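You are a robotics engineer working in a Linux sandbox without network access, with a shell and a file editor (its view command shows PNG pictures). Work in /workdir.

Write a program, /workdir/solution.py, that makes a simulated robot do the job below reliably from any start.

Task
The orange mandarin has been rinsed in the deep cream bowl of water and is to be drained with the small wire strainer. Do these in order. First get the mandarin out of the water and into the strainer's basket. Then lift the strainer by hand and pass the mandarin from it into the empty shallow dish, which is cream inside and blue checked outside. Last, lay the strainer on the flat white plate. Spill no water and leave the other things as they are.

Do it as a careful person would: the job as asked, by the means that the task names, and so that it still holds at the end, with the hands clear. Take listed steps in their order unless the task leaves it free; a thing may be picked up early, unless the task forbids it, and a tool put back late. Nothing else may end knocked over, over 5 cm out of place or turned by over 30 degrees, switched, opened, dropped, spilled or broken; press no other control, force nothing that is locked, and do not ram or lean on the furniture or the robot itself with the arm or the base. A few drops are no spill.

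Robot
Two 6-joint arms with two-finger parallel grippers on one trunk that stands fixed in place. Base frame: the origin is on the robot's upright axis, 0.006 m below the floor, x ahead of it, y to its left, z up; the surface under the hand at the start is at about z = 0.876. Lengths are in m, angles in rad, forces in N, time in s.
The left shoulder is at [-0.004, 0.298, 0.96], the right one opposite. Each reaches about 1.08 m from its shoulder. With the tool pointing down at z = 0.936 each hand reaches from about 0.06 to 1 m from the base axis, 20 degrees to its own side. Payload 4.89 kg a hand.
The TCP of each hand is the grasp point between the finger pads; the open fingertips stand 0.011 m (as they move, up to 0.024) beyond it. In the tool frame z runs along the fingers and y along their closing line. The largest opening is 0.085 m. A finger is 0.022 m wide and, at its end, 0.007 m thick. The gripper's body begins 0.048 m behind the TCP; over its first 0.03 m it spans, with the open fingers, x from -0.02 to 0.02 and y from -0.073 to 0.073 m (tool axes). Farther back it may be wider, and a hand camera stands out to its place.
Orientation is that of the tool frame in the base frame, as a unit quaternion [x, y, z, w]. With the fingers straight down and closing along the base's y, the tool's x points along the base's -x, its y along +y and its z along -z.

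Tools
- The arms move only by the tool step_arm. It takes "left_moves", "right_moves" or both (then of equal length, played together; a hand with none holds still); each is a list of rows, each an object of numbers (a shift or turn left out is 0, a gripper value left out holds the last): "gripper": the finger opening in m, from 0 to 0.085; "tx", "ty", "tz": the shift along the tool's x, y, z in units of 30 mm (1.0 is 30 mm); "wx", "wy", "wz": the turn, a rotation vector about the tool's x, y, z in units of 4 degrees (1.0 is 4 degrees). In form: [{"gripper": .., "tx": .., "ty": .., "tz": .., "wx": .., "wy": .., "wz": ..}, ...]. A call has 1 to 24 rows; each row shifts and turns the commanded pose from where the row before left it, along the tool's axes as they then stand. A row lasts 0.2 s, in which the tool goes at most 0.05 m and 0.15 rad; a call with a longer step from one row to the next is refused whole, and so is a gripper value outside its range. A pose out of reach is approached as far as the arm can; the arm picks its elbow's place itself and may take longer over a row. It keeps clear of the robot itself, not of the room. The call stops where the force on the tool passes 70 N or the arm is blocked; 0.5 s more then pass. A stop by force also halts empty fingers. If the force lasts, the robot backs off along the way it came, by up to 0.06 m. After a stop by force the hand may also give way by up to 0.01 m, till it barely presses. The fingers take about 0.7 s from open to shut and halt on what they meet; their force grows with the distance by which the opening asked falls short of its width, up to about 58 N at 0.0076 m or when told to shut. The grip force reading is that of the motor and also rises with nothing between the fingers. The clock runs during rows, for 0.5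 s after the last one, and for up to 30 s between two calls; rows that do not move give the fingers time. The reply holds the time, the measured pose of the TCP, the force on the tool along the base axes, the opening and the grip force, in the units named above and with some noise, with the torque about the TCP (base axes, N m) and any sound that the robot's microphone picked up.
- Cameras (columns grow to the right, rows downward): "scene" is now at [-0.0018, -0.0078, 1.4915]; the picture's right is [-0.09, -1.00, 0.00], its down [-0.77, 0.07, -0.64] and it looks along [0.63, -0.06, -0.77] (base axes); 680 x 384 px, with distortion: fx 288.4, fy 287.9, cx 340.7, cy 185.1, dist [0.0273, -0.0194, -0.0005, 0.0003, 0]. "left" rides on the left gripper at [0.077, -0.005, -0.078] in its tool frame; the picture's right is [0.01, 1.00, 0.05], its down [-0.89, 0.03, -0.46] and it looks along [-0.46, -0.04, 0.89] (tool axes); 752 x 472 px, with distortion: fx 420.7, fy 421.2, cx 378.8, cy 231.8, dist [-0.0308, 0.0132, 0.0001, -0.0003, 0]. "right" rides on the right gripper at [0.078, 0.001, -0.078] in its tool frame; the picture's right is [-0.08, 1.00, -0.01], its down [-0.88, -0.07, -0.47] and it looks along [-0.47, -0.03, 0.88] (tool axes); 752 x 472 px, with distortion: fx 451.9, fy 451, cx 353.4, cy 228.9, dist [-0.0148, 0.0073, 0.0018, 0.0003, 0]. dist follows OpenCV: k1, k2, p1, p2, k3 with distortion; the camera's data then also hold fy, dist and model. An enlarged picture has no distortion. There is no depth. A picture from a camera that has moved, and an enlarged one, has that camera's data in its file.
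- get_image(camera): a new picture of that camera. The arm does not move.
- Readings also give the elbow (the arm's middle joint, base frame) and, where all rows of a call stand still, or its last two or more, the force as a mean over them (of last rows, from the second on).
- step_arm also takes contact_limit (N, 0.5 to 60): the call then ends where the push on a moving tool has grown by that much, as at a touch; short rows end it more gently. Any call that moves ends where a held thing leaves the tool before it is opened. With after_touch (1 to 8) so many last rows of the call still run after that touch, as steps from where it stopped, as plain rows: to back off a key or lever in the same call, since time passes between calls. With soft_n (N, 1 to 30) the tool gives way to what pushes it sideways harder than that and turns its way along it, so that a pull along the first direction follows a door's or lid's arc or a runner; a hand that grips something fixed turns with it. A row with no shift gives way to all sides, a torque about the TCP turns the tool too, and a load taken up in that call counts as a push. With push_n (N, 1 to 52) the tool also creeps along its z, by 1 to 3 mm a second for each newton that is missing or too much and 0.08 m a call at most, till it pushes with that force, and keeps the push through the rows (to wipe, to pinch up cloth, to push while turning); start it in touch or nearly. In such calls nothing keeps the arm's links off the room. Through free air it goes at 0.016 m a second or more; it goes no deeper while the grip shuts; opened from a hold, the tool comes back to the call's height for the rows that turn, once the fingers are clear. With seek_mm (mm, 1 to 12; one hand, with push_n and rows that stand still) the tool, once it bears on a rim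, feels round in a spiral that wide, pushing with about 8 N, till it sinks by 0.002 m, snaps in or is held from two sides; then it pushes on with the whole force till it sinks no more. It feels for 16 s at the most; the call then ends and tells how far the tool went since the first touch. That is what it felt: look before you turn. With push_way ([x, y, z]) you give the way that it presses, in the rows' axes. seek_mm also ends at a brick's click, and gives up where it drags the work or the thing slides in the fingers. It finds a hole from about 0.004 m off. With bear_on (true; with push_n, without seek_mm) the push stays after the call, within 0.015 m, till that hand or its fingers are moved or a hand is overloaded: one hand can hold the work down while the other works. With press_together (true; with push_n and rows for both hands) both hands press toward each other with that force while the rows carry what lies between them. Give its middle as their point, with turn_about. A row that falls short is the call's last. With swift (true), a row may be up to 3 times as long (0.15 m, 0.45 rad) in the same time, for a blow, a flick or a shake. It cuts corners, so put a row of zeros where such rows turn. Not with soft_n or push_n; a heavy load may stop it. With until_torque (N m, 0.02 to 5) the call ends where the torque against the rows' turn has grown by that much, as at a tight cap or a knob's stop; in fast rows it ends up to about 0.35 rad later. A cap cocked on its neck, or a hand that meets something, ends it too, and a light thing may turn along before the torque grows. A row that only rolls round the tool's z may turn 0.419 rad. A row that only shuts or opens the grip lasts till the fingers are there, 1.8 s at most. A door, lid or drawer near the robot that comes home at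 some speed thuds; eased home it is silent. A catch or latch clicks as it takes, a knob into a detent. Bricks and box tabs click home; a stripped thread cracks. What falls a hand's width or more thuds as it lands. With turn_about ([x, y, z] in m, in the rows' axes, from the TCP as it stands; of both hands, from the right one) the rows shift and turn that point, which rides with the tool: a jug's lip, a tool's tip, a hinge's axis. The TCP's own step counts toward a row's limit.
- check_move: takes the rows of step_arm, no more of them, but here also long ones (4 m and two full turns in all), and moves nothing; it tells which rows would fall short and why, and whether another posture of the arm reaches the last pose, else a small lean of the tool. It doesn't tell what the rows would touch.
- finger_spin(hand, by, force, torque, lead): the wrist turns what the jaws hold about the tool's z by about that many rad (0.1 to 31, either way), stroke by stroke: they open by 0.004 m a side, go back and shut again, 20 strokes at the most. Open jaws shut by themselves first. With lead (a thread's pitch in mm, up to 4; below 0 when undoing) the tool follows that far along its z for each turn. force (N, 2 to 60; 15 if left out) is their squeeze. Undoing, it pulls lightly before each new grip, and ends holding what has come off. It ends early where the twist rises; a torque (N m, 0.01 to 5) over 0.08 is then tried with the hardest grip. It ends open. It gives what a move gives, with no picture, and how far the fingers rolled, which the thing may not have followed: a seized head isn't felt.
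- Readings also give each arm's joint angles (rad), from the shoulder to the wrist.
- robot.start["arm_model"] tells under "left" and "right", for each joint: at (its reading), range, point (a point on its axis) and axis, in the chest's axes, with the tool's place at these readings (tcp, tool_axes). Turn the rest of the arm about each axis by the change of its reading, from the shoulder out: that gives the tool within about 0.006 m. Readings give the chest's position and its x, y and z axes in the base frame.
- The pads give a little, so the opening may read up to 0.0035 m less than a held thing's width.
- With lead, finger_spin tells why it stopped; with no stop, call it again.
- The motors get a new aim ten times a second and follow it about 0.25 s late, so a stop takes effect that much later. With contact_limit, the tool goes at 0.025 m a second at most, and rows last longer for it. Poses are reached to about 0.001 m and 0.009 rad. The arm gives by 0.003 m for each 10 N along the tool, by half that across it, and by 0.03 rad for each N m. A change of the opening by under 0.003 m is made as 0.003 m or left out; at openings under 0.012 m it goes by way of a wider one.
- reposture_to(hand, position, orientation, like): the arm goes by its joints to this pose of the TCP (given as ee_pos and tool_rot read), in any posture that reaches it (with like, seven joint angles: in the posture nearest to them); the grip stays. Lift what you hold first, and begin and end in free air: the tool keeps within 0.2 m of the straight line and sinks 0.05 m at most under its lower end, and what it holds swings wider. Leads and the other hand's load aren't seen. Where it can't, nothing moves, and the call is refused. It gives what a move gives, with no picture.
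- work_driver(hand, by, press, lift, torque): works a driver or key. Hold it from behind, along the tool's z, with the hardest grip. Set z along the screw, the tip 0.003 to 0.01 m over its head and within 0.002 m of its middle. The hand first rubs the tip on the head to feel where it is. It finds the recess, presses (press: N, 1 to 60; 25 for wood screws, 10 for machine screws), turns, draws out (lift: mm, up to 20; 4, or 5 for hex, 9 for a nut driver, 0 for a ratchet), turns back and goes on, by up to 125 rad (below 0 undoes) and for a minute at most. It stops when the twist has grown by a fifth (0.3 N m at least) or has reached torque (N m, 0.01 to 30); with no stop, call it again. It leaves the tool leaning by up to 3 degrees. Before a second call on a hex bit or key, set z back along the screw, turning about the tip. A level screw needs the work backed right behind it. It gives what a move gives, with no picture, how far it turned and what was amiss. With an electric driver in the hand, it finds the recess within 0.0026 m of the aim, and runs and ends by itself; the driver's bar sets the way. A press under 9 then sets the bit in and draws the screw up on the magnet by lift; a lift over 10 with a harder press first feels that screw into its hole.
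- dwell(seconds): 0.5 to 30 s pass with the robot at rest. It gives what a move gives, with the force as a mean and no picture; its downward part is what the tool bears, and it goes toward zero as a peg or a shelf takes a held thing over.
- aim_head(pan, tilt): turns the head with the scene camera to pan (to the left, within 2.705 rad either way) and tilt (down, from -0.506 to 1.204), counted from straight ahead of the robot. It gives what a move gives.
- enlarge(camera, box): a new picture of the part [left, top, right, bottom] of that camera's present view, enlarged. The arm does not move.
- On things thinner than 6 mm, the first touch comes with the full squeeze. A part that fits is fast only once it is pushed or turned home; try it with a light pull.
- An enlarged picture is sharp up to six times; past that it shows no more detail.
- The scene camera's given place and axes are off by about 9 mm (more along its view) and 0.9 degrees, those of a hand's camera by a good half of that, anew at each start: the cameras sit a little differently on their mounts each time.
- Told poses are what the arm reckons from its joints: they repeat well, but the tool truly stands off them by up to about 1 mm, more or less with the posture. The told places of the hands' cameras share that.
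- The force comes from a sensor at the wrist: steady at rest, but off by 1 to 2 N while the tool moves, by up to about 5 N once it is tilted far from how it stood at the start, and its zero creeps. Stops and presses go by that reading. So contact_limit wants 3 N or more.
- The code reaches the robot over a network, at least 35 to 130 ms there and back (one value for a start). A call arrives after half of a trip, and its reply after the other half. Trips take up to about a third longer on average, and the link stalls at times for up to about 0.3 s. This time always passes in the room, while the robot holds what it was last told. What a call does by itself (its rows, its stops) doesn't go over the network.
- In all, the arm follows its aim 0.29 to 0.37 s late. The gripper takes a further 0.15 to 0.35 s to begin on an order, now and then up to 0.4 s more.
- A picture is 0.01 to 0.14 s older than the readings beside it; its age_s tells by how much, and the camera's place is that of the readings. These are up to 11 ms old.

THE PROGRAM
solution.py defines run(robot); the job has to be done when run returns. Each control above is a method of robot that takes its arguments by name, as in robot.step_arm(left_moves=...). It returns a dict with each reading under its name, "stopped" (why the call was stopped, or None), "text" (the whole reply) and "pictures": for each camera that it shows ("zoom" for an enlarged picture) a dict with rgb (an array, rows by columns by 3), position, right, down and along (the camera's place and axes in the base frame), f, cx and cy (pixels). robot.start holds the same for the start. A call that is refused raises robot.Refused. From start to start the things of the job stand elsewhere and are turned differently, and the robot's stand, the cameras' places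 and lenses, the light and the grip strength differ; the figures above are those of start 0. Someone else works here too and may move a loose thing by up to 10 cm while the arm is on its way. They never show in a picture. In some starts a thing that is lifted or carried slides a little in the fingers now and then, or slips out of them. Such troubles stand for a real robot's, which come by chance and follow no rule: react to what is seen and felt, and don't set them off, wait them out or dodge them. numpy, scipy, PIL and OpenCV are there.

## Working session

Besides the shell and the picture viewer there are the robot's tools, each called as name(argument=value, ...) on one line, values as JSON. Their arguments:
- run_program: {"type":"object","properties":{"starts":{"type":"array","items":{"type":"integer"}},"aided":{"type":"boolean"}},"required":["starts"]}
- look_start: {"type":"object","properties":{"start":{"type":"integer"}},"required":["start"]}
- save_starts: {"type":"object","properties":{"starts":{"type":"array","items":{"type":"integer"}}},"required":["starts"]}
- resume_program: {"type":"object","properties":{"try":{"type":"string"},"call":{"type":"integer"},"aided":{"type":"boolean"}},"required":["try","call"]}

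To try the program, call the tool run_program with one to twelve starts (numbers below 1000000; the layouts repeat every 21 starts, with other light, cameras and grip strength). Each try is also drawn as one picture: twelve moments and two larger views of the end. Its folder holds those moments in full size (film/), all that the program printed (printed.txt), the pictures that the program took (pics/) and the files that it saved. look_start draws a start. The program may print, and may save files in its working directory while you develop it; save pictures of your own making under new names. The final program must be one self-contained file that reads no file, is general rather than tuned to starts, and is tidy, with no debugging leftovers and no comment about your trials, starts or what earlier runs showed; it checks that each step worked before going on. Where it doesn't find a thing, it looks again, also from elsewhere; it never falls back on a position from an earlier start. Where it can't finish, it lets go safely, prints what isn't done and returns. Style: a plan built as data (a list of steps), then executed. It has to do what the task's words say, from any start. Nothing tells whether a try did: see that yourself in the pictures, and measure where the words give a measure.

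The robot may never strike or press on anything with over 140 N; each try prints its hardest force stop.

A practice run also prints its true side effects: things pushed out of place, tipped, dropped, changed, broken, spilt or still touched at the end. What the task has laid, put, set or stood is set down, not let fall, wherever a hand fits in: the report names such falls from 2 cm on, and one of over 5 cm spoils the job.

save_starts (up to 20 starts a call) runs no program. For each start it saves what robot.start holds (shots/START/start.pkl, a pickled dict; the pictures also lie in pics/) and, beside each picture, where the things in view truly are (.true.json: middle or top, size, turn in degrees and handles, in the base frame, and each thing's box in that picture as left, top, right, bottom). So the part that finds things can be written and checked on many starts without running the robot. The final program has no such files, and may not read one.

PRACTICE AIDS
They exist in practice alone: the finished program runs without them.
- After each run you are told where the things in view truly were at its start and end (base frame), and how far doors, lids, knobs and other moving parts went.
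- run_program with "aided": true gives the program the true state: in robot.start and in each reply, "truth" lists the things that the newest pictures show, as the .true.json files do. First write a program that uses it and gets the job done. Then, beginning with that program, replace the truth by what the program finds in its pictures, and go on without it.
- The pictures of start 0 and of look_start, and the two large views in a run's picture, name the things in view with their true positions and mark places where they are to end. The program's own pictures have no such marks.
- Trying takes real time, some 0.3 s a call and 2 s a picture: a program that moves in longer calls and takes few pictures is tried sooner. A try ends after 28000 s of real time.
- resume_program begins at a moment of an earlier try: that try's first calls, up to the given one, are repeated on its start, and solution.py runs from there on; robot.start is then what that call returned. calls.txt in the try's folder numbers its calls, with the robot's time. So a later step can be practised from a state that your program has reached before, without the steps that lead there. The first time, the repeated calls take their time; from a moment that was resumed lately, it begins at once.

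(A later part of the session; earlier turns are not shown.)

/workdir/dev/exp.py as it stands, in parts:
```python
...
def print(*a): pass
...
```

```bash
cd /workdir && sed -n 420,900p solution.py
```

```text
        return fit_outline(view, circle(vessel.radius), shift(*point[:2], top), RIM_SPREAD, width=0.0012)

    def rim_likeness(points, field):
        return match(view, field, points[:, None, None] + circle(vessel.radius, 30))

    def encloses(fit, pose):
        return pose is not None and apart(place(fit.pose), place(pose)) < vessel.radius

    vessel = VESSELS[name]
    top = level + vessel.height
    fits = [] if guess is None else [fitted(place(guess))]
    if any(fit.support > 0.8 for fit in fits) and best_fit(fits):
        return best_fit(fits)
    fits += map(fitted, best_places(view, region, top, 4, rim_likeness))
    return best_fit([fit for fit in fits if not any(encloses(fit, other) for other in others)
                     and (name == "bowl" or encloses(fit, guess) or is_pale_inside(view, vessel, fit.pose))])


class Sighting(namedtuple("Sighting", "origin ray sine hull")):
    """The cone under which a camera sees a round orange thing; sine is that of its half angle."""

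    def at_height(self, z):
        return self.origin + self.ray * (z - self.origin[2]) / min(self.ray[2], -0.05)

    def radius_at(self, point):
        return self.sine * np.linalg.norm(point - self.origin)


def orange_sightings(view):
    sightings = []
    for contour in cv2.findContours(view.orange, cv2.RETR_EXTERNAL, cv2.CHAIN_APPROX_NONE)[0]:
        if cv2.contourArea(contour) < 120:
            continue
        filled = cv2.fillConvexPoly(np.zeros_like(view.orange), cv2.convexHull(contour), 1)
        peel = (filled & view.orange) > 0
        hull = cv2.findContours(filled, cv2.RETR_EXTERNAL, cv2.CHAIN_APPROX_NONE)[0][0][:, 0]
        free = view.shows(hull)
        if peel.sum() < 0.55 * filled.sum() or not 0.24 < np.median(view.hue[peel]) < 0.64 or free.mean() < 0.25:
            continue
        rays = view.rays(hull[free])
        axis = np.linalg.lstsq(rays, np.ones(len(rays)), rcond=None)[0]
        sine = np.sqrt(max(1 - 1 / (axis @ axis), 1e-9))
        if np.linalg.norm(np.cross(rays, unit(axis)), axis=1).std() < 0.14 * sine:
            sightings.append(Sighting(place(view.camera), unit(axis), sine, hull))
    return sightings


def find_mandarin(view, level):
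    """Sighting of an orange thing as large as the mandarin, were its middle at that level; or None."""
    def misfit(sighting):
        point = sighting.at_height(level)
        inside = all(low < value < high for value, (low, high) in zip(point, WORK_AREA))
        return abs(sighting.radius_at(point) / (0.935 * FRUIT_RADIUS) - 1) if inside else 1

    return min((s for s in orange_sightings(view) if misfit(s) < 0.22), key=misfit, default=None)


def find_held_strainer(view, guess):
    """Pose of a strainer between flat pads, where it can only pitch and slide; None if it can't be told."""
    def slid(pitch, slide):
        return pivot @ turn(pitch * Y) @ shift(slide)

    pivot, lever, outline = guess @ shift(*GRIP_POINT), FRUIT_SEAT - GRIP_POINT, STRAINER_CLOSE_UP - GRIP_POINT
    for sighting in orange_sightings(view):
        # A mandarin in the basket hides the rim, but shows as well where the basket is.
        fruit = transform(inverse(pivot), sighting.origin + sighting.ray * FRUIT_RADIUS / sighting.sine)
        pitch = np.arctan2(lever[2], lever[0]) - np.arctan2(fruit[2], fruit[0])
        slide = np.linalg.norm(fruit) - np.linalg.norm(lever)
        if abs(pitch) < 55 * DEG and abs(slide) < 0.02 and abs(fruit[1]) < 0.01:
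            return slid(pitch, slide) @ shift(*-GRIP_POINT)
    poses = [slid(pitch * DEG, slide) for pitch in range(-42, 79, 3) for slide in np.arange(-0.02, 0.021, 0.002)]
    field = view.edges(0.0008 * view.pixels_per_metre(place(pivot)), levelled=True)
    best = poses[match(view, field, swept(poses, outline)).argmax()]
    fit = best_fit([fit_outline(view, outline, best, (0.004, 0.001, 0.002, 0.03, 0.08, 0.03, 0.003), 0.003, 0.0006)])
    return fit.pose @ shift(*-GRIP_POINT) if fit else None


class Clutter:
    """Where the counter was seen to be bare, and how high things may stand elsewhere."""

    STEP = 0.005
    UNKNOWN = 0.10

    def __init__(self):
        self.cells = plane_grid(WORK_AREA, 0.0, self.STEP)
        self.bare = np.zeros(self.cells.shape[:2], bool)

    def add(self, view, level, things):
        """Note the large, smooth, counter-coloured stretches of a picture, and those under the things to be lifted."""
        tint = np.log(view.colour)
        pale = (tint.mean(2) > -0.9) & (np.ptp(tint, axis=2) < 0.4)
        plain = np.float32(pale & (view.contrast < 3.5) & (view.clear > 0))
        for name, part in LOOSE_PARTS:
            if name in things:
                margin = 0.016 * view.pixels_per_metre(place(things[name])) + 3
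                paint_hull(plain, view.project(transform(things[name], part)), 1, margin)
        plain = cv2.blur(plain, (5, 5))
        sheet = ndimage.binary_opening(view.sample(plain, view.project(self.cells + level * Z)) > 0.9, iterations=3)
        labels = ndimage.label(sheet)[0]
        areas = np.bincount(labels[sheet], minlength=1) * self.STEP ** 2
        self.bare |= sheet & (areas > max(0.012, areas.max() / 4))[labels]

    def heights(self, things):
        """Heights over the counter: zero where it is bare, below zero in front of its edge."""
        # A narrow smooth patch may as well be the side of a pale mug.
        disc = cv2.getStructuringElement(cv2.MORPH_ELLIPSE, (13, 13))
        bare = cv2.morphologyEx(np.uint8(self.bare), cv2.MORPH_OPEN, disc) > 0
        heights, counter = np.where(bare, 0.0, self.UNKNOWN), np.zeros(bare.shape, np.uint8)
        if bare.any():
            paint_hull(counter, np.argwhere(bare)[:, ::-1], 1, 0)
            heights[(counter.cumsum(0) < np.where(bare, 3, 12)) & counter.any(0)] = -1
        for margin, name in itertools.product((0.035, 0.008), ("plate", "dish", "bowl")):
            if name in things:
                within = self.distances(place(things[name])) < VESSELS[name].radius + margin
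                heights[within & ((heights > 0) | (margin < 0.01))] = VESSELS[name].height
        if "mandarin" in things:
            heights[self.distances(place(things["mandarin"])) < FRUIT_RADIUS] = 2 * FRUIT_RADIUS + 0.01
        return heights

    def room(self, heights):
        """Distance of each cell from whatever isn't bare counter."""
        return ndimage.distance_transform_edt(np.pad(heights == 0, 1))[1:-1, 1:-1] * self.STEP

    def distances(self, point):
        return np.linalg.norm(self.cells[..., :2] - point[:2], axis=-1)

    def lookup(self, heights, points):
        index = np.round((points[..., :2] - self.cells[0, 0, :2]) / self.STEP).astype(int)
        index = np.clip(index, 0, np.subtract(heights.shape, 1))
        return heights[index[..., 0], index[..., 1]]

    def harm(self, heights, points):
        """How bad a fall from each of these points would be: onto bare counter, onto things, or past the edge."""
        top = self.lookup(heights, points)
        return 1.0 * (top > 0) + 4.0 * (top < 0)

    def risk(self, heights, points):
        """How much these points (z from the counter) crowd what stands there; unknown things may be tall."""
        top = self.lookup(heights, points)
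        touching = (top > 0) * np.clip((top + 0.01 - points[:, 2]) / 0.02, 0, 1)
        looming = (top == self.UNKNOWN) * np.clip((0.3 - points[:, 2]) / 0.2, 0, 1)
        return float(touching.sum() + 0.1 * looming.sum())


# ---------------------------------------------------------------- arms

class Pace(namedtuple("Pace", "stride swing")):
    """The greatest shift and turn of one row."""

    def rows(self, poses):
        """How many rows each leg of a way takes."""
        return np.array([max(np.linalg.norm(place(b) - place(a)) / self.stride,
                             np.linalg.norm(turn_between(a, b)) / self.swing, 1e-6) for a, b in zip(poses, poses[1:])])

    def track(self, poses):
        """A way's first pose and its pose after each row, easing in and out."""
        marks = np.cumsum([0, *self.rows(poses)])
        ramp = [0.25, 0.6] if self.stride > SLOW.stride else []
        progress = np.cumsum([0] + ramp + [1] * int(marks[-1] + 1 - 2 * sum(ramp)) + ramp[::-1])
        track = []
        for where in np.interp(progress / progress[-1] * marks[-1], marks, np.arange(len(poses))):
            i = min(int(where), len(poses) - 2)
            a, b, share = poses[i], poses[i + 1], where - i
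            track.append(shift(*share * (place(b) - place(a))) @ a @ turn(share * turn_between(a, b)))
        return track


BRISK, CAREFUL, GENTLE = Pace(0.04, 0.13), Pace(0.022, 0.09), Pace(0.012, 0.06)
SLOW, CREEP = Pace(0.005, 0.04), Pace(0.0012, 0.02)
TOLERANCE = Pace(0.012, 0.1)    # a hand that ends farther from its pose has fallen short
MAX_ROWS = 24
FINGERS_DOWN = turn(np.pi * Y)
PARKING = {"left": (0.38, 0.48), "right": (0.36, -0.62)}
# What a hand holds: its pose in the tool's frame, its hull, and its hull should it slide down in the fingers.
Load = namedtuple("Load", "name pose body droop")


class Setback(Exception):
    """A step didn't go as planned; the plan may take it up again."""


class Link:
    """The robot with its latest readings."""

    def __init__(self, robot):
        self.robot = robot
        self.readings = dict(robot.start)

    def call(self, control, **arguments):
        try:
            reply = getattr(self.robot, control)(**arguments)
        except self.robot.Refused as refusal:
            raise Setback(f"{control} was refused: {refusal}") from refusal
        self.readings.update(reply)
        return reply

    def picture(self, camera, box=None):
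        if box is None:
            return self.call("get_image", camera=camera)["pictures"][camera]
        return self.call("enlarge", camera=camera, box=[int(value) for value in box])["pictures"]["zoom"]


class Arm:
    """Closed-form geometry of an arm with its elbow up and its wrist as at the start."""

    MAX_ROLL = 2.9
    UNDER_JOINT = circle(0.05, 8)[:, 0] - 0.08 * Z

    def __init__(self, model, chest):
        points, axes = np.array(model["point"]), np.array(model["axis"])

        def span(a, b):
            return np.linalg.norm(np.cross(points[b] - points[a], axes[1]))

        self.base = points[0] + chest
        self.offset = (points[5] - points[0]) @ axes[1]
        self.stretch = span(1, 3) + span(3, 4)
        self.neck = (points[6] - points[5]) @ axes[5]
        self.hand = np.linalg.norm(points[5] + self.neck * axes[5] - model["tcp"])
        self.other_upper_arm = self.base * [1, -0.7, 1]
        self.unreached = []

    def pointing_at(self, point, yaw, lean):
        """Tool pose at a point, with the fingers down but leaning away from the shoulder."""
        bearing = np.arctan2(*(point - self.base)[1::-1])
        return shift(*point) @ turn(bearing * Z) @ turn(-lean * Y) @ turn(yaw * Z) @ FINGERS_DOWN

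    def wrist(self, tool):
        return place(tool) - self.hand * tool[:3, 2]

    def posture(self, tool):
        """Strain (infinite out of reach), roll of the last joint, and the places of the three wrist joints."""
        pointing, wrist = tool[:3, 2], self.wrist(tool)
        out = wrist - self.base
        bearing = np.arctan2(out[1], out[0]) - np.arcsin(self.offset / max(np.hypot(*out[:2]), 0.2))
        across = np.array([-np.sin(bearing), np.cos(bearing), 0])
        ahead = unit(np.cross(pointing, across))
        knuckle = wrist - abs(self.neck) * ahead
        forearm = knuckle - self.offset * across
        roll = np.arctan2(tool[:3, 1] @ ahead, -tool[:3, 0] @ ahead)
        slack = self.stretch - np.linalg.norm(forearm - self.base)
        sideways = abs(pointing @ across)
        gap = min(apart(joint, self.other_upper_arm) for joint in (wrist, knuckle, forearm))
        if slack < 0.012 or gap < 0.2 or np.hypot(*out[:2]) < 0.24 or sideways > 0.9 or abs(roll) > self.MAX_ROLL:
            strain = np.inf
        else:
            strain = 2 * max(0, 1 - slack / 0.1) ** 2 + sideways ** 4 + (roll / self.MAX_ROLL) ** 8 + 0.02 * roll ** 2
            strain += 100 * max(0, 0.3 - gap) + 20 * sum(np.linalg.norm(wrist - miss) < 0.06 for miss in self.unreached)
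        return strain, roll, np.array([wrist, knuckle, forearm])

    def underside(self, tool):
        """Points just under the wrist's joints."""
        return (self.posture(tool)[2][:, None] + self.UNDER_JOINT).reshape(-1, 3)

    def strain(self, poses, first=0):
        """The worst strain along a way, from the first pose on; infinite if the last joint would have to jump."""
        strains, rolls, _ = zip(*map(self.posture, poses))
        return np.inf if np.abs(np.diff(rolls)).max(initial=0) > np.pi else max(strains[first:])

    def routes(self, start, goal):
        """Ways between two poses, straight or bowed, turning either way: all along, early, or where it is easiest."""
        a, b = place(start), place(goal)
        twist = (goal @ inverse(start))[:2, :2]
        short = np.arctan2(twist[1, 0] - twist[0, 1], twist[0, 0] + twist[1, 1])
        at_ease = self.base + 0.55 * unit(((a + b) / 2 - self.base) * [1, 1, 0])
        at_ease[2] = max(a[2], b[2])
        steps = np.linspace(0, 1, 31)
        bulge = np.outer(np.sin(np.pi * steps), np.cross(Z, b - a))
        tracks = [(np.linspace(a, b, 31) + bow * bulge, np.minimum(haste * steps, 1))
                  for haste in (1, 2, 3) for bow in (0, 0.15, -0.15, 0.3, -0.3, 0.5, -0.5)]
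        for begin, end in ((a, at_ease), (at_ease, b), (at_ease, at_ease)):
            points = np.concatenate([np.linspace(a, begin, 15), np.linspace(begin, end, 31), np.linspace(end, b, 15)])
            tracks.append((points, np.pad(steps, 15, "edge")))
        for yaw, (points, shares) in itertools.product((short, short - np.copysign(2 * np.pi, short)), tracks):
            tilt = turn_between(turn(yaw * Z) @ start, goal)
            yield [make_pose(point, (turn(t * yaw * Z) @ start @ turn(t * tilt))[:3, :3])
                   for point, t in zip(points, shares)]


class Hand:
    def __init__(self, link, side):
        self.link, self.side = link, side
        self.arm = Arm(link.readings["arm_model"][side], np.array(link.readings["chest position"]))
        self.load = None
        self.camera_error = UNMOVED
        view = View(link.picture(side))
        self.mount = inverse(self.tool) @ view.camera
        top_ray = view.rays([(view.centre[0], 0)])[0] @ self.tool[:3, :3]
        past_fingers = unit(np.array([0.011, self.mount[1, 3], 0.011]) - place(self.mount))
        self.gaze = unit(top_ray + past_fingers)

    @property
    def tool(self):
        rotation = Rotation.from_quat(self.link.readings[self.side + "_tool_rot"])
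        return make_pose(self.link.readings[self.side + "_ee_pos"], rotation.as_matrix())

    @property
    def opening(self):
        return self.link.readings[self.side + "_grip_width"]

    @property
    def squeeze(self):
        return self.link.readings[self.side + "_grasp_force"]

    def hull(self):
        """Points of the hand and its load, in the tool's frame."""
        held = [transform(self.load.pose, self.load.body)] if self.load else []
        return np.concatenate(hand_parts(self.opening) + held)

    def view(self):
        view = View(self.link.picture(self.side), self.tool @ self.camera_error @ inverse(self.tool))
        for part in hand_parts(self.opening)[:4]:
            view.hide(view.project(transform(self.tool, part)))
        return view

    def calibrate(self):
        """Correct the camera's told pose by the open fingers; tells whether they were clearly seen."""
        view = View(self.link.picture(self.side))
        self.camera_error, support = mounting_error(view, self.tool)
        return support > 0.77

    def play(self, rows, **options):
        return self.link.call("step_arm", **{self.side + "_moves": rows}, **options)["stopped"]

    def set_opening(self, opening):
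        self.play([{"gripper": float(np.clip(opening, 0, 0.085))}])

    def ease_opening(self, opening):
        """Move the fingers in the smallest steps that they make."""
        count = max(1, int(abs(opening - self.opening) / 0.004))
        self.play([{"gripper": float(value)} for value in np.linspace(self.opening, opening, count + 1)[1:]])

    def pinch(self, opening, squeeze):
        """Close in one stroke, and farther if the grip doesn't steadily squeeze so much; tells whether it does."""
        for narrower in np.arange(opening, 0.8 * opening, -0.003):
            self.set_opening(narrower)
            if self.fingers_settle() and self.squeeze > squeeze:
                return True
        return False

    def fingers_settle(self):
        """Give the fingers time to finish their move; tells whether the opening then reads steady."""
        for _ in range(4):
            before = self.opening
            self.link.call("dwell", seconds=0.5)
            if abs(self.opening - before) < 0.0005:
                return True
        return False

    def follow(self, poses, pace, **options):
        """Go through the poses; returns why the robot stopped early, or None."""
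        def row(before, after):
            values = [*place(inverse(before) @ after) / 0.03, *turn_between(before, after) / (4 * DEG)]
            return dict(zip(("tx", "ty", "tz", "wx", "wy", "wz"), map(float, values)))

        track = pace.track([self.tool, *poses])
        for part in (track[i:i + MAX_ROWS + 1] for i in range(0, len(track) - 1, MAX_ROWS)):
            stopped = self.play(list(map(row, part, part[1:])), **options)
            if stopped:
                return stopped
            if TOLERANCE.rows([self.tool, part[-1]])[0] > 1:
                self.arm.unreached.append(self.arm.wrist(part[-1]))
                raise Setback(f"the {self.side} hand fell short")
        return None

    def move(self, poses, pace, **options):
        """Like follow, for ways on which nothing should be met."""
        stopped = self.follow(poses, pace, **options)
        if stopped:
            raise Setback(stopped)

    def reach_into(self, grasp, run_up, what):
        """Go along the fingers to a grasp; a touch at the very end is the surface that the thing lies on."""
        if self.follow([grasp @ shift(z=-run_up), grasp], SLOW, contact_limit=4):
            if np.linalg.norm(place(self.tool) - place(grasp)) > 0.006:
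                raise Setback(f"the fingers met something before they were round the {what}")
            self.move([shift(z=0.001) @ self.tool], SLOW)

    def lower_to_touch(self, pose):
        """Creep toward the pose; tells whether something was touched on the way."""
        return self.follow([pose], CREEP, contact_limit=3) is not None


# ---------------------------------------------------------------- the job

ROUGH_LEVEL = 0.87      # the counter's height is only roughly known until it has been touched
HEADROOM = 0.115        # at this height over the counter a hand passes above the mugs,
LOW_HEADROOM = 0.05     # and at this one above the dish and the plate
FRUIT_IN_HAND = np.array([0, 0, 0.01])
HANDLE_OPENING, FRUIT_OPENING = 0.04, 0.077
FRUIT_GIVE = 0.008      # peel, pads and jaws all give, so the opening asked lies this far under the mandarin's width
LEAST_HOLD = 4.0        # the least squeeze (N) that carries the mandarin
HANDOVER_COST = 3.0     # what passing the strainer to the other hand counts against strain and crowding
CRAMPED = 1.8           # and the crowding from which the fingers don't fit beside the handle
COMPASS = np.arange(0, 360, 15) * DEG

# hover is where the hand takes its last look, way the tool poses of the action itself.
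Option = namedtuple("Option", "cost hand hover way")


def cheapest(options, what):
    best = min(options, key=lambda option: option.cost, default=None)
    if best is None or not np.isfinite(best.cost):
        raise Setback(f"{what} is out of reach")
    return best


def least_cost(options):
    return min((option.cost for option in options), default=np.inf)


def viewpoint(hands, point, distance):
    """The handiest pose from which one of these hands sees a point from above."""
    options = []
    for hand, yaw, lean in itertools.product(hands, COMPASS[::2], np.array([0, 15, 30]) * DEG):
        pose = hand.arm.pointing_at(point, yaw, lean) @ shift(*-place(hand.mount) - distance * hand.gaze)
        effort = 0.2 * np.linalg.norm(turn_between(hand.tool, pose)) + apart(place(hand.tool), place(pose))
        beyond = 20 * max(0, pose[0, 3] - 0.7)
        options.append(Option(hand.arm.strain([pose]) + effort + beyond + lean, hand, pose, []))
    return cheapest(options, "the viewpoint")


def handle_grasp(lean, skew=0.0):
    """Tool pose in the strainer's frame: across the handle, leaning toward its end, the camera over the basket."""
    depth = 0.011 + 0.006 * abs(np.sin(lean))
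    return (shift(*GRIP_POINT) @ turn(HANDLE_SLOPE * Y) @ turn(skew * Z) @ turn(-lean * Y) @ turn(np.pi * X)
            @ shift(z=-depth))


def resting_tool(lying, grip):
    """Tool pose at which a thing held at grip lies so, but for a droop that the hand can't lean far enough to undo."""
    return lying @ turn(max(0, np.arctan2(grip[2, 0], grip[0, 0]) - 35 * DEG) * Y) @ inverse(grip)


class Job:
    def __init__(self, robot):
        self.link = Link(robot)
        self.hands = [Hand(self.link, side) for side in HANDS]
        self.hand = self.hands[0]
        self.calibrated = self.level_felt = False
        self.level = ROUGH_LEVEL
        self.head_error = UNMOVED
        self.clutter = Clutter()
        self.things = {}
        self.fallen = set()
        self.mandarin_in = None

    # ---- moving

    def lacking(self, way, points, floors):
        """How far, at each pose of a way, these points of the hand lie below a map of heights."""
        points = swept(way, points)
        return (self.level + self.clutter.lookup(floors, points) - points[..., 2]).max(1).clip(0)

    def cross(self, hand, goal):
        """Go over the counter to a pose; a load stays low and over bare counter, where a fall does least harm."""
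        def exposure(way):
            harm = self.clutter.harm(heights, swept(way[1:], transform(load.pose, load.body))).mean(1)
            return CAREFUL.rows(way) @ (0.15 + np.sqrt(harm))

        if apart(place(hand.tool), place(goal)) < 0.025 and np.linalg.norm(turn_between(hand.tool, goal)) < 0.3:
            return hand.move([goal], CAREFUL)
        load, heights, ways = hand.load, self.clutter.heights(self.things), hand.arm.routes(hand.tool, goal)
        floors = np.clip(ndimage.maximum_filter(heights, 11) + 0.02, LOW_HEADROOM if load else HEADROOM, HEADROOM)
        for way in sorted(ways, key=exposure) if load else ways:
            lift = self.lacking(way, hand.hull(), floors)
            if load:
                tall = np.where(heights > LOW_HEADROOM, heights, -1)
                lift = np.maximum(lift, self.lacking(way, transform(load.pose, load.droop), tall))
            needed = np.array(way)[:, 2, 3] + ndimage.maximum_filter(lift, 3)
            arch = np.minimum(np.maximum.accumulate(needed), np.maximum.accumulate(needed[::-1])[::-1])
            raised = [shift(z=z - pose[2, 3]) @ pose for pose, z in zip(way, arch)] + [goal]
            if np.isfinite(hand.arm.strain(raised, first=2)):
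                return self.carry(raised, heights) if load else hand.move(raised, BRISK)
        raise Setback("the arm has no way to that pose")

    def carry(self, way, heights):
        """Take the load along a way; before it passes low over a rim, see that it hasn't slid down in the fingers."""
        hand, load, tops = self.hand, self.hand.load, np.where(heights > 0, heights, -1)
        halt = np.argmax(self.lacking(way, transform(load.pose, load.droop), tops) > 0.005)
        if halt:
```

```bash
cd /workdir && ls runs/093_start2046/film && python3 - <<'E'
from PIL import Image, ImageDraw
import glob
tiles=[]
for s in range(2043,2053):
    im=Image.open(f'runs/093_start{s}/film.png').convert('RGB')
    fs=sorted(glob.glob(f'runs/093_start{s}/film/*'))
    print(s, len(fs), fs[-1], Image.open(fs[-1]).size)
E
sed -n 900,1250p solution.py
```

```text
00_0s.png
01_21s.png
02_37s.png
03_46s.png
04_64s.png
05_86s.png
06_112s.png
07_135s.png
08_161s.png
09_189s.png
10_239s.png
11_263s.png
2043 12 runs/093_start2043/film/11_184s.png (640, 400)
2044 12 runs/093_start2044/film/11_223s.png (640, 400)
2045 12 runs/093_start2045/film/11_223s.png (640, 400)
2046 12 runs/093_start2046/film/11_263s.png (640, 400)
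2047 12 runs/093_start2047/film/11_250s.png (640, 400)
2048 12 runs/093_start2048/film/11_168s.png (640, 400)
2049 12 runs/093_start2049/film/11_213s.png (640, 400)
2050 12 runs/093_start2050/film/11_172s.png (640, 400)
2051 12 runs/093_start2051/film/11_225s.png (640, 400)
2052 12 runs/093_start2052/film/11_173s.png (640, 400)
        if halt:
            hand.move(way[:halt], CAREFUL)
            self.hand_view()
            if hand.load is not load and self.lacking(way[halt:], hand.hull(), tops + 0.008).any():
                raise Setback(f"the {load.name} has slid down in the fingers")
        hand.move(way[halt:], CAREFUL)

    def park(self, hand):
        goal = shift(*PARKING[hand.side], ROUGH_LEVEL + 0.33) @ FINGERS_DOWN
        if np.linalg.norm(place(hand.tool) - place(goal)) > 0.02:
            self.cross(hand, goal)

    def go(self, hand, goal):
        """Take a hand to a pose, with the other one out of its way."""
        for other in self.hands:
            if other is not hand:
                self.park(other)
        self.hand = hand
        self.cross(hand, goal)

    def rise(self, height, pace=CAREFUL):
        self.hand.move([shift(z=height) @ self.hand.tool], pace)

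    def step_aside(self, distance):
        """Take the load sideways, over bare counter if there is any, to clear the view of what lies under it."""
        def cost(pose):
            body = transform(pose @ hand.load.pose, hand.load.body)
            return 0.2 * hand.arm.strain([pose]) + self.clutter.harm(heights, body).mean()

        hand, heights = self.hand, self.clutter.heights(self.things)
        bearings = heading(hand.tool) + np.array([60, 90, 120, -60, -90, -120]) * DEG
        poses = [shift(distance * np.cos(b), distance * np.sin(b)) @ hand.tool for b in bearings]
        self.cross(hand, min(poses, key=cost))

    def rate(self, hand, hover, way, hull, heights, extra=0.0):
        """An option with its cost: the arm's strain, and how hand and wrist crowd other things."""
        cost = hand.arm.strain([shift(z=0.07) @ hover, hover, *way]) + extra
        if np.isfinite(cost):
            bodies = (np.concatenate([transform(pose, hull), hand.arm.underside(pose)]) for pose in way[::3])
            cost += max(self.clutter.risk(heights, body - self.level * Z) for body in bodies)
        return Option(cost, hand, hover, way)

    # ---- looking

    def note_mandarin(self, view, sighting):
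        """Work out from a sighting what the mandarin lies in, and where."""
        def rest_in(name):
            if name == "strainer":
                return transform(self.things[name], FRUIT_SEAT), 0.016
            vessel, rim = VESSELS[name], place(self.things[name])
            return rim + (FRUIT_HALF_HEIGHT + vessel.floor - vessel.height) * Z, vessel.radius - 0.015

        def outside(name):
            rest, room = rest_in(name)
            return apart(sighting.at_height(rest[2]), rest) - room

        height, self.mandarin_in = self.level + FRUIT_HALF_HEIGHT, None
        self.things.setdefault("bowl", shift(*sighting.at_height(height)[:2], self.level + VESSELS["bowl"].height))
        for name in ("strainer", *VESSELS):
            if name in self.things and outside(name) < 0.1:
                self.spot(view, name)
                if outside(name) < 0:
                    height, self.mandarin_in = rest_in(name)[0][2], name
                    break
        self.things["mandarin"] = shift(*sighting.at_height(height))

    def spot(self, view, name, anywhere=False):
        """Look for a thing in a picture, near its last place or anywhere; tells whether it was found."""
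        guess = None if anywhere else self.things.get(name)
        region = WORK_AREA if guess is None else around(place(guess), 0.14)
        if name == "mandarin":
            sighting = find_mandarin(view, self.level + 0.035)
            if sighting:
                self.note_mandarin(view, sighting)
            return sighting is not None
        sightings, clear = orange_sightings(view), view.clear.copy()
        for sighting in sightings:
            view.hide(sighting.hull)
        if name == "strainer":
            fit = find_strainer(view, region, self.level, guess, name in self.fallen)
        else:
            others = [self.things.get(other) for other in VESSELS if other != name]
            fit = find_vessel(view, name, region, self.level, guess, others)
        view.clear = clear
        if fit:
            self.things[name] = fit.pose
        return fit is not None

    def head_view(self, box=None):
        return View(self.link.picture("scene", box), self.head_error)

    def head_close_up(self, whole, region):
        corners = whole.project(list(itertools.product(*region, [self.level + 0.02])))
        box = np.clip([corners.min(0), corners.max(0)], 0, np.subtract(whole.rgb.shape[1::-1], 1))
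        return self.head_view(box.ravel())

    def head_view_of(self, name):
        return self.head_close_up(self.head_view(), around(place(self.things[name]), 0.16))

    def head_views(self, name):
        """Enlarged pictures of parts of the counter, the likeliest for that thing first."""
        whole = self.head_view()
        self.clutter.add(whole, self.level, {})
        parts = (self.head_close_up(whole, ((0.3, 1.0), (y - 0.3, y + 0.3)))
                 for y in self.nearest_first(name, (-0.3, 0.03, 0.36)))
        if name != "strainer":
            return parts
        # Its wires are told from other things only in a close-up.
        hints = sorted((hint for part in parts for hint in strainer_hints(part, WORK_AREA, self.level)[:3]),
                       key=lambda hint: -hint[0])
        return (self.head_close_up(whole, around(transform(pose, STRAINER_MIDDLE), 0.12)) for _, pose in hints[:5])

    def nearest_first(self, name, ys):
        last_y = self.things[name][1, 3] if name in self.things else 0.0
        return sorted(ys, key=lambda y: abs(y - last_y))

    def search_views(self, name):
        """Pictures from ever other places: the head's, again with the arm moved aside, then the hands' from above."""
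        yield from self.head_views(name)
        if self.hand.load:
            for aside in np.sign(self.hand.arm.base[1]) * np.array([0.12, -0.24]):
                self.cross(self.hand, shift(-0.03, aside, 0.06) @ self.hand.tool)
                yield from self.head_views(name)
                yield self.hand_view()
            return
        self.park(self.hand)
        yield from self.head_views(name)
        for y, x in itertools.product(self.nearest_first(name, (-0.44, -0.22, 0.0, 0.22, 0.44)), (0.48, 0.76)):
            option = viewpoint(self.hands, np.array([x, y, self.level]), 0.45)
            self.go(option.hand, option.hover)
            yield self.hand_view()

    def search(self, name, views=None):
        """Find a thing anywhere; views that are passed in again go on after the picture that showed it."""
        if not any(self.spot(view, name, anywhere=True) for view in views or self.search_views(name)):
            raise Setback(f"the {name} is nowhere to be seen")

    def hand_view(self):
        view = self.hand.view()
        if self.holding("strainer"):
            self.measure_strainer_grip(view)
            view.hide(view.project(transform(self.hand.tool @ self.hand.load.pose, BASKET_BODY)))
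        elif self.holding("mandarin"):
            self.check_fruit_grip(view)
        return view

    def inspect(self, name, hands=None):
        """Measure a thing from above with an empty hand; returns the picture."""
        views = self.search_views(name)
        if name not in self.things:
            self.search(name, views)
        for _ in range(6):
            target = transform(self.things[name], STRAINER_MIDDLE) if name == "strainer" else place(self.things[name])
            option = viewpoint(hands or self.hands, target, 0.36 if name == "plate" else 0.31)
            self.go(option.hand, option.hover)
            view, before = self.hand_view(), place(self.things[name])
            if not self.spot(view, name):
                self.search(name, views)
            elif apart(before, place(self.things[name])) < 0.06:
                self.clutter.add(view, self.level, {name: self.things[name]})
                return view
        raise Setback(f"the {name} can't be made out from above")

    def still_there(self, name):
        """Whether a new picture from the hand confirms a thing's place; None if it doesn't show the thing."""
        view, before = self.hand_view(), self.things[name]
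        if not self.spot(view, name):
            return None
        now = self.things[name]
        return bool(apart(place(before), place(now)) < 0.007 and abs(wrap(heading(now) - heading(before))) < 8 * DEG)

    def close_in(self, name, options):
        """Hover at the best option for a thing, following the thing if it has moved; returns that option."""
        views = self.search_views(name)
        for _ in range(6):
            rated = options()
            best = cheapest(rated, f"the {name}")
            self.go(best.hand, best.hover)
            confirmed = self.still_there(name)
            if confirmed:
                refined = next(new for old, new in zip(rated, options()) if old is best)
                if np.isfinite(refined.cost):
                    return refined
            elif confirmed is None:
                self.rise(0.1)
                if not self.spot(self.hand_view(), name):
                    self.search(name, views)
        raise Setback(f"the {name} isn't where it was seen")

    # ---- what the hand holds

    def holding(self, name):
        return self.hand.load is not None and self.hand.load.name == name

    def lost(self, name):
        pose = self.hand.tool @ self.hand.load.pose
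        self.things[name], self.hand.load = shift(z=self.level + 0.06 - pose[2, 3]) @ pose, None
        self.fallen.add(name)
        return Setback(f"the {name} is no longer in the hand")

    def check_fruit_grip(self, view):
        hand = self.hand
        if hand.squeeze < 1.5 and not self.shows_orange(view, place(hand.tool @ hand.load.pose)):
            raise self.lost("mandarin")

    def measure_strainer_grip(self, view):
        hand = self.hand
        if hand.opening < 0.004:
            raise self.lost("strainer")
        guess = hand.tool @ hand.load.pose
        pose = find_held_strainer(view, guess)
        if pose is not None and np.linalg.norm(place(pose) - place(guess)) > 0.007:
            hand.load = hand.load._replace(pose=inverse(hand.tool) @ pose)

    @staticmethod
    def shows_orange(view, centre):
        """Whether the picture is orange where a mandarin at that place would be; None if it is out of view."""
        pixels = view.project(centre + np.concatenate([circle(r, 12)[:, 0] for r in (0.018, 0.023)])
                              @ view.camera[:3, :3].T)
        shown = view.shows(pixels)
        return bool(view.sample(view.orange, pixels)[shown].mean() > 0.5) if shown.sum() > 1 else None

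    # ---- ways of doing each thing

    def fruit_grasps(self, hand):
        centre, heights = place(self.things["mandarin"]), self.clutter.heights(self.things)
        hull, options = np.concatenate(hand_parts(FRUIT_OPENING)), []
        heights[self.clutter.distances(centre) < 0.05] = 0
        if self.mandarin_in:
            off_middle = (centre - place(self.things[self.mandarin_in]))[:2]
            heights[self.clutter.distances(place(self.things[self.mandarin_in])) < 0.11] = 0
        for yaw, lean in itertools.product(COMPASS, (0, 12 * DEG)):
            grasp = hand.arm.pointing_at(centre, yaw, lean) @ shift(*-FRUIT_IN_HAND)
            to_wall = 100 * abs(grasp[:2, 1] @ off_middle) if self.mandarin_in else 0
            options.append(self.rate(hand, grasp @ shift(z=-0.085), [grasp], hull, heights, 8 * lean + to_wall))
        return options

    def seatings(self, hand, middle):
        """Ways to set the mandarin, held at middle in the tool's frame, into the basket."""
        strainer, heights = self.things["strainer"], self.clutter.heights(self.things)
        over_rim = max(FRUIT_SEAT[2], fingertip_reach(2 * FRUIT_RADIUS) - middle[2] + 0.003)
        upright = np.cross(Z, strainer[2, :3])
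        hull, options = np.concatenate(hand_parts(FRUIT_OPENING)), []
        for yaw, share in itertools.product(COMPASS, (0, 1)):
            facing = turn(share * upright) @ turn(yaw * Z) @ FINGERS_DOWN
            seat = strainer @ shift(z=over_rim) @ facing @ shift(*-middle)
            askew = (0.5 + 2 * share) * np.sin(yaw) ** 2 + share
            options.append(self.rate(hand, shift(z=0.05) @ seat @ shift(-0.02), [seat], hull, heights, askew))
        return options

    def handle_grasps(self, hand, leans, favourite):
        strainer, heights = self.things["strainer"], self.clutter.heights(self.things)
        unrolled = strainer @ turn(-np.arctan2(strainer[2, 1], strainer[2, 2]) * X)
        hull, options = np.concatenate(hand_parts(HANDLE_OPENING)), []
        for lean, skew in itertools.product(leans, (0, -8, 8, -16, 16)):
            grasp = unrolled @ handle_grasp(lean * DEG, skew * DEG)
            grasp[2, 3] += max(0, self.level - transform(grasp, hull)[:, 2].min())
            options.append(self.rate(hand, grasp @ shift(z=-0.06), [grasp], hull, heights,
                                     0.05 * abs(lean - favourite) + 0.25 * abs(skew)))
        return options

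    def pourings(self, hand, grip):
        """Ways to tip the basket over its nose, skimming the dish's floor, with the strainer held at grip."""
        dish, heights = VESSELS["dish"], self.clutter.heights(self.things)
        centre = place(self.things["dish"]) - dish.height * Z
        heights[heights == dish.height] = 0
        hull = np.concatenate(hand_parts(0.018) + [transform(grip, STRAINER_BODY)])
        way = []
        for tilt in np.arange(25, 86, 5) * DEG:
            tool = shift(np.interp(tilt, (25 * DEG, 60 * DEG), (-0.012, -0.038))) @ turn(tilt * Y) @ inverse(grip)
            points = transform(tool, hull)
            surface = np.interp(np.hypot(points[:, 0], points[:, 1]), (0.033, dish.radius), (dish.floor, dish.height))
            way.append(shift(z=(surface - points[:, 2]).max() + 0.004) @ tool)
        hover = shift(0.045, 0, LOW_HEADROOM + 0.045) @ inverse(grip)
        options = []
        for spin in (shift(*centre) @ turn(yaw * Z) for yaw in COMPASS):
            hemmed_in = np.mean(self.clutter.lookup(heights, transform(spin, np.outer((0.09, 0.12, 0.16), X))) != 0)
            options.append(self.rate(hand, spin @ hover, [spin @ pose for pose in way], hull, heights, 0.6 * hemmed_in))
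        return options

    def layings(self, hand, grip):
        """Ways to lay the strainer across the plate: the basket in its hollow, the handle on its rim."""
        plate, heights = VESSELS["plate"], self.clutter.heights(self.things)
        centre = place(self.things["plate"]) + (plate.floor - plate.height) * Z
        heights[heights == plate.height] = 0
        hull = np.concatenate(hand_parts(HANDLE_OPENING) + [transform(grip, STRAINER_BODY)])
        rests = [resting_tool(shift(*centre) @ turn(yaw * Z) @ shift(0.04, 0, 0.038) @ turn(-9.5 * DEG * Y), grip)
                 for yaw in COMPASS]
        return [self.rate(hand, shift(z=0.09) @ rest, [rest], hull, heights) for rest in rests]

    def counter_rests(self, hand, taker):
        """Ways to set the load down on the counter, near by, so that the taker can grasp it."""
        load, here, heights = hand.load, place(hand.tool), self.clutter.heights(self.things)
        spots = self.clutter.cells[::8, ::8][self.clutter.room(heights)[::8, ::8] > 0.08]
        heights = ndimage.maximum_filter(np.abs(heights), 13)
        hull = np.concatenate(hand_parts(HANDLE_OPENING) + [transform(load.pose, load.body)])
        posture = shift(*-STRAINER_MIDDLE) @ STRAINER_LYING if load.name == "strainer" else shift(z=FRUIT_HALF_HEIGHT)
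        options = []
        for spot, yaw in itertools.product(sorted(spots, key=lambda p: apart(p, here))[:36], COMPASS[::2]):
            lying = shift(*spot[:2], self.level) @ turn(yaw * Z) @ posture
            rest, regrasp = resting_tool(lying, load.pose), lying @ handle_grasp(15 * DEG)
            bother = 2 * taker.arm.strain([shift(z=0.13) @ regrasp, regrasp]) + 3 * apart(spot, here)
            options.append(self.rate(hand, shift(z=0.06) @ rest, [rest], hull, heights, bother))
        return options

    def nearest_turn(self, options):
        """Favour the options that the loaded hand reaches with little turning."""
        roll = self.hand.arm.posture(self.hand.tool)[1]
        return [o._replace(cost=o.cost + 0.15 * abs(self.hand.arm.posture(o.hover)[1] - roll)) for o in options]

    # ---- handling the strainer

    def grip_handle(self, options):
        self.hand.set_opening(HANDLE_OPENING)
        option = self.close_in("strainer", options)
        hand, grasp = option.hand, option.way[0]
        hand.reach_into(grasp, 0.04, "handle")
        if not self.still_there("strainer"):
            raise Setback("the handle isn't between the fingers")
        hand.ease_opening(0.016)
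        hand.set_opening(0)
        if not 0.008 < hand.opening < 0.026:
            raise Setback("the fingers missed the handle")
        held = inverse(hand.tool) @ self.things.pop("strainer") @ shift(*GRIP_POINT)
        pitch = np.arctan2(held[2, 0], held[0, 0])
        squared = shift(held[0, 3], 0, held[2, 3]) @ turn(np.pi * X) @ turn(pitch * Y) @ shift(*-GRIP_POINT)
        hand.load = Load("strainer", squared, STRAINER_BODY, BASKET_DROOP)
        self.rise(0.025, SLOW)

    def draw_clear(self):
        """Draw the empty strainer away from what it lies against, with the fingertips in its basket."""
        def room_after(pull):
            heights = self.clutter.heights(self.things)
            beside_grip = self.clutter.lookup(self.clutter.room(heights), transform(strainer, GRIP_POINT) + pull)
            track = transform(strainer, STRAINER_BODY) + np.linspace(0.25 * pull, pull, 4)[:, None]
            return beside_grip - 0.3 * self.clutter.harm(heights, track).mean()

        hand, strainer = self.hand, self.things["strainer"]
        pull = max((transform(turn(yaw * Z), 0.045 * X) for yaw in COMPASS), key=room_after)
        dips = (hand.arm.pointing_at(place(strainer), yaw, 0) for yaw in COMPASS)
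        dip = min(dips, key=lambda pose: hand.arm.strain([pose]))
        hand.set_opening(0)
        self.go(hand, shift(z=0.06) @ dip)
        hand.move([dip, shift(*1.3 * pull) @ dip, shift(*pull) @ dip], SLOW, contact_limit=4)
        self.rise(0.06, GENTLE)

    def set_down(self, rest):
        """Lower the load toward the tool pose at which it should rest, and let go where it touches."""
        hand, name = self.hand, self.hand.load.name
        hand.move([shift(z=hand.tool[2, 3] - rest[2, 3]) @ rest, shift(z=0.02) @ rest], SLOW, contact_limit=4)
        hand.lower_to_touch(shift(z=-0.008) @ rest)
```

```bash
cd /workdir && sed -n 1250,1541p solution.py
```

```text
        hand.lower_to_touch(shift(z=-0.008) @ rest)
        self.things[name], hand.load = hand.tool @ hand.load.pose, None
        self.let_go(HANDLE_OPENING if name == "strainer" else FRUIT_OPENING)

    def let_go(self, opening):
        hand = self.hand
        hand.ease_opening(opening - 0.004)
        hand.set_opening(opening)
        hand.move([hand.tool @ shift(z=-0.03)], SLOW)
        self.rise(0.05)

    def set_on_counter(self, taker):
        """Set the load down on a bare stretch where the taker can grasp it, planning anew if it slides on the way."""
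        hand = self.hand
        for _ in range(3):
            load = hand.load
            option = cheapest(self.nearest_turn(self.counter_rests(hand, taker)), "a bare stretch of the counter")
            self.go(hand, option.hover)
            self.hand_view()
            if hand.load is load:
                break
        self.set_down(option.way[0])

    # ---- the steps

    def get_ready(self):
        self.link.call("aim_head", pan=0.0, tilt=0.82)
        for hand in self.hands:
            hand.set_opening(0.085)
            self.park(hand)
            for _ in range(3):
                if hand.calibrate():
                    break
                hand.move([shift(0.02, -0.15 * hand.tool[1, 3], -0.03) @ hand.tool], BRISK)
            else:
                raise Setback(f"the {hand.side} camera doesn't show the fingers clearly")
        self.calibrated = True

    def look_for_mandarin(self):
        self.search("mandarin")

    def touch_counter(self):
        merit = np.minimum(self.clutter.room(self.clutter.heights(self.things)), 0.13)
        merit -= 0.1 * self.clutter.distances(place(self.things["bowl"]))
        spot = self.clutter.cells[np.unravel_index(merit.argmax(), merit.shape)]
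        pose = shift(*spot[:2], ROUGH_LEVEL + fingertip_reach(0.018)) @ FINGERS_DOWN
        hand = min(self.hands, key=lambda h: apart(h.arm.base, spot))
        hand.set_opening(0.018)
        self.go(hand, shift(z=HEADROOM) @ pose)
        hand.move([shift(z=0.025) @ pose], SLOW, contact_limit=4)
        if not hand.lower_to_touch(shift(z=-0.03) @ pose):
            raise Setback("the counter wasn't felt")
        level = hand.tool[2, 3] - fingertip_reach(hand.opening)
        self.things = {name: shift(z=level - self.level) @ pose for name, pose in self.things.items()}
        self.level, self.level_felt = level, True
        self.rise(0.06)

    def survey(self):
        """Turn the head camera's told axes to where the hand sees the mandarin, then find the other things."""
        from_above = self.inspect("mandarin")
        self.park(self.hand)
        centre = place(self.things["mandarin"])
        sighting = find_mandarin(self.head_view_of("mandarin"), centre[2])
        if sighting:
            swing = turn(np.cross(sighting.ray, unit(centre - sighting.origin)))
            self.head_error = shift(*sighting.origin) @ swing @ shift(*-sighting.origin) @ self.head_error
        self.clutter = Clutter()
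        self.clutter.add(from_above, self.level, {})
        for name in ("dish", "plate", "strainer"):
            self.search(name)

    def take_mandarin(self):
        def whole_cost(hand):
            return least_cost(self.fruit_grasps(hand)) + least_cost(self.seatings(hand, FRUIT_IN_HAND))

        self.free_hand()
        self.inspect("strainer")
        if not self.mandarin_found():
            self.search("mandarin")
        hand = min(self.hands, key=whole_cost)
        hand.set_opening(FRUIT_OPENING)
        self.inspect("mandarin", [hand])
        grasp = self.close_in("mandarin", lambda: self.fruit_grasps(hand)).way[0]
        hand.reach_into(grasp, 0.06, "mandarin")
        if not hand.pinch(2 * FRUIT_RADIUS - FRUIT_GIVE, LEAST_HOLD):
            raise Setback("the fingers missed the mandarin")
        held = shift(*place(inverse(hand.tool) @ self.things.pop("mandarin"))) @ turn(np.pi * X)
        hand.load = Load("mandarin", held, FRUIT_BODY, FRUIT_BODY - 0.02 * Z)
        self.rise(0.06, SLOW)

    def seat_mandarin(self):
        hand = self.hand
        seat = self.close_in("strainer", lambda: self.nearest_turn(self.seatings(hand, place(hand.load.pose)))).way[0]
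        hand.move([shift(z=0.035) @ seat, shift(z=0.016) @ seat], SLOW, contact_limit=4)
        if not self.still_there("strainer"):
            raise Setback("the basket isn't under the mandarin")
        hand.lower_to_touch(seat)
        self.things["mandarin"], hand.load = shift(*place(hand.tool @ hand.load.pose)), None
        self.let_go(FRUIT_OPENING)

    def lift_strainer(self):
        def grasps(hand):
            return self.handle_grasps(hand, (25, 30, 35, 40), 35)

        def whole_cost(hand):
            best = min(grasps(hand), key=lambda option: option.cost)
            grip = inverse(best.way[0]) @ self.things["strainer"]
            to_plate = min(least_cost(self.layings(hand, grip)), HANDOVER_COST)
            return best.cost + least_cost(self.pourings(hand, grip)) + to_plate

        hand = min(self.hands, key=whole_cost)
        if hand is not self.hand:
            self.inspect("strainer", [hand])
        self.grip_handle(lambda: grasps(hand))
        self.things.pop("mandarin", None)

    def tip_mandarin(self):
        hand = self.hand
        option = self.close_in("dish", lambda: self.nearest_turn(self.pourings(hand, hand.load.pose)))
        if not self.mandarin_in_lifted_basket():
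            raise Setback("the mandarin has left the basket on the way")
        first = option.way[0]
        hand.move([shift(z=0.05) @ first], GENTLE)
        if self.still_there("dish") is False:
            raise Setback("the dish isn't under the basket")
        hand.move([shift(z=0.012) @ first], SLOW, contact_limit=4)
        if not hand.lower_to_touch(shift(z=-0.02) @ first):
            raise Setback("the floor of the dish wasn't felt")
        error = hand.tool[2, 3] - first[2, 3]
        way = [shift(z=error + 0.003) @ pose for pose in option.way]
        hand.move(way[:1], SLOW)
        hand.follow(way, Pace(0.005, 0.025), contact_limit=8)
        hand.move([shift(z=0.06) @ hand.tool], SLOW)
        hand.move([shift(z=0.035) @ option.hover], CAREFUL)
        self.step_aside(0.12)

    def ready_strainer(self):
        """Get the strainer into a hand that reaches the plate, by way of the counter."""
        def grasps():
            return self.handle_grasps(taker, (-15, 0, 15, 25, 35), 15)

        if self.strainer_can_reach_plate():
            return
        taker = self.plate_hand()
        if self.holding("strainer"):
            self.set_on_counter(taker)
        self.inspect("strainer", [taker])
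        on_counter = abs(self.things["strainer"][2, 3] - self.level - STRAINER_LYING[2, 3]) < 0.01
        if on_counter and least_cost(grasps()) > CRAMPED:
            self.draw_clear()
            self.inspect("strainer", [taker])
        self.grip_handle(grasps)

    def lay_strainer(self):
        hand = self.hand
        self.set_down(self.close_in("plate", lambda: self.nearest_turn(self.layings(hand, hand.load.pose))).way[0])

    def withdraw(self):
        for hand in self.hands:
            self.park(hand)

    # ---- their checks

    def cameras_ready(self):
        return self.calibrated

    def mandarin_found(self):
        return "mandarin" in self.things

    def counter_felt(self):
        return self.level_felt

    def things_found(self):
        return all(name in self.things for name in ("strainer", *VESSELS))

    def mandarin_in_hand(self):
        if self.holding("mandarin"):
            self.hand_view()
        return self.holding("mandarin")

    def mandarin_in_basket(self):
        self.free_hand_of("strainer")
        return not self.hand.load and self.spot(self.inspect("strainer"), "mandarin") and self.mandarin_in == "strainer"

    def mandarin_in_lifted_basket(self):
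        if not self.holding("strainer"):
            return False
        view = self.hand.view()
        self.measure_strainer_grip(view)
        seat = transform(self.hand.tool @ self.hand.load.pose, FRUIT_SEAT)
        seen = self.shows_orange(view, seat)
        return self.shows_orange(View(self.link.picture("scene")), seat) if seen is None else seen

    def mandarin_in_dish(self):
        return not self.mandarin_in_lifted_basket() and self.dish_shows_mandarin(self.hand_view())

    def dish_shows_mandarin(self, first_view):
        self.mandarin_in = None
        views = itertools.chain([first_view], self.search_views("dish"))
        return any(self.spot(view, "mandarin") for view in views) and self.mandarin_in == "dish"

    def plate_hand(self):
        if "plate" not in self.things:
            self.search("plate")
        return min(self.hands, key=lambda hand: apart(hand.arm.base, place(self.things["plate"])))

    def strainer_can_reach_plate(self):
        if not self.holding("strainer"):
            return False
        self.hand_view()
        bearable = np.inf if self.hand is self.plate_hand() else HANDOVER_COST
        return least_cost(self.layings(self.hand, self.hand.load.pose)) < bearable

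    def strainer_on_plate(self):
        if self.hand.load or self.mandarin_in != "dish" or not self.spot(self.inspect("plate"), "strainer"):
            return False
        return apart(transform(self.things["strainer"], -0.04 * X), place(self.things["plate"])) < 0.04

    def all_in_place(self):
        hands_clear = all(hand.tool[2, 3] > self.level + 2 * HEADROOM for hand in self.hands)
        return hands_clear and self.dish_shows_mandarin(self.head_view_of("dish"))

    # ---- after a setback

    def back_off(self):
        """Get the hand up into free air, keeping only what it is known to hold."""
        hand = self.hand
        if not hand.load and hand.squeeze > 2:
            hand.set_opening(hand.opening + 0.02)
        height = self.level + HEADROOM - transform(hand.tool, hand.hull())[:, 2].min()
        if height > 0:
            self.rise(height, GENTLE)

    def free_hand_of(self, name):
        if self.holding(name):
            self.free_hand()

    def free_hand(self):
        for hand in self.hands:
            if hand.load:
                self.hand = hand
                self.set_on_counter(hand)


# ---------------------------------------------------------------- the plan

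Step = namedtuple("Step", "name act check")

PLAN = [
    Step("get ready", Job.get_ready, Job.cameras_ready),
    Step("find the mandarin", Job.look_for_mandarin, Job.mandarin_found),
    Step("feel the height of the counter", Job.touch_counter, Job.counter_felt),
    Step("find the other things", Job.survey, Job.things_found),
    Step("take the mandarin", Job.take_mandarin, Job.mandarin_in_hand),
    Step("set the mandarin in the basket", Job.seat_mandarin, Job.mandarin_in_basket),
    Step("lift the strainer", Job.lift_strainer, Job.mandarin_in_lifted_basket),
    Step("tip the mandarin into the dish", Job.tip_mandarin, Job.mandarin_in_dish),
    Step("take the strainer in a hand that reaches the plate", Job.ready_strainer, Job.strainer_can_reach_plate),
    Step("lay the strainer on the plate", Job.lay_strainer, Job.strainer_on_plate),
    Step("withdraw the hands", Job.withdraw, Job.all_in_place),
]
MAX_SETBACKS = 8


def attempt(action, job):
    """Run an action or a check; a setback is reported and counts as failure."""
    try:
        return action(job)
    except Setback as setback:
        print(f"Setback: {setback}")
        return False


def run(robot):
    job = Job(robot)
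    index = setbacks = 0
    while index < len(PLAN) and setbacks < MAX_SETBACKS:
        step = PLAN[index]
        print(f"step: {step.name}")
        if attempt(step.act, job) is False:
            attempt(Job.back_off, job)
        if not attempt(step.check, job):
            setbacks += 1
            # Go on after the latest step whose result still holds.
            index = next((i for i in reversed(range(index)) if attempt(PLAN[i].check, job)), -1)
        index += 1
    if index == len(PLAN):
        print("Done.")
        return
    for action in (Job.back_off, Job.free_hand, Job.withdraw):
        attempt(action, job)
    print("Not done: " + "; ".join(step.name for step in PLAN[index:-1] or PLAN[-1:]))
```

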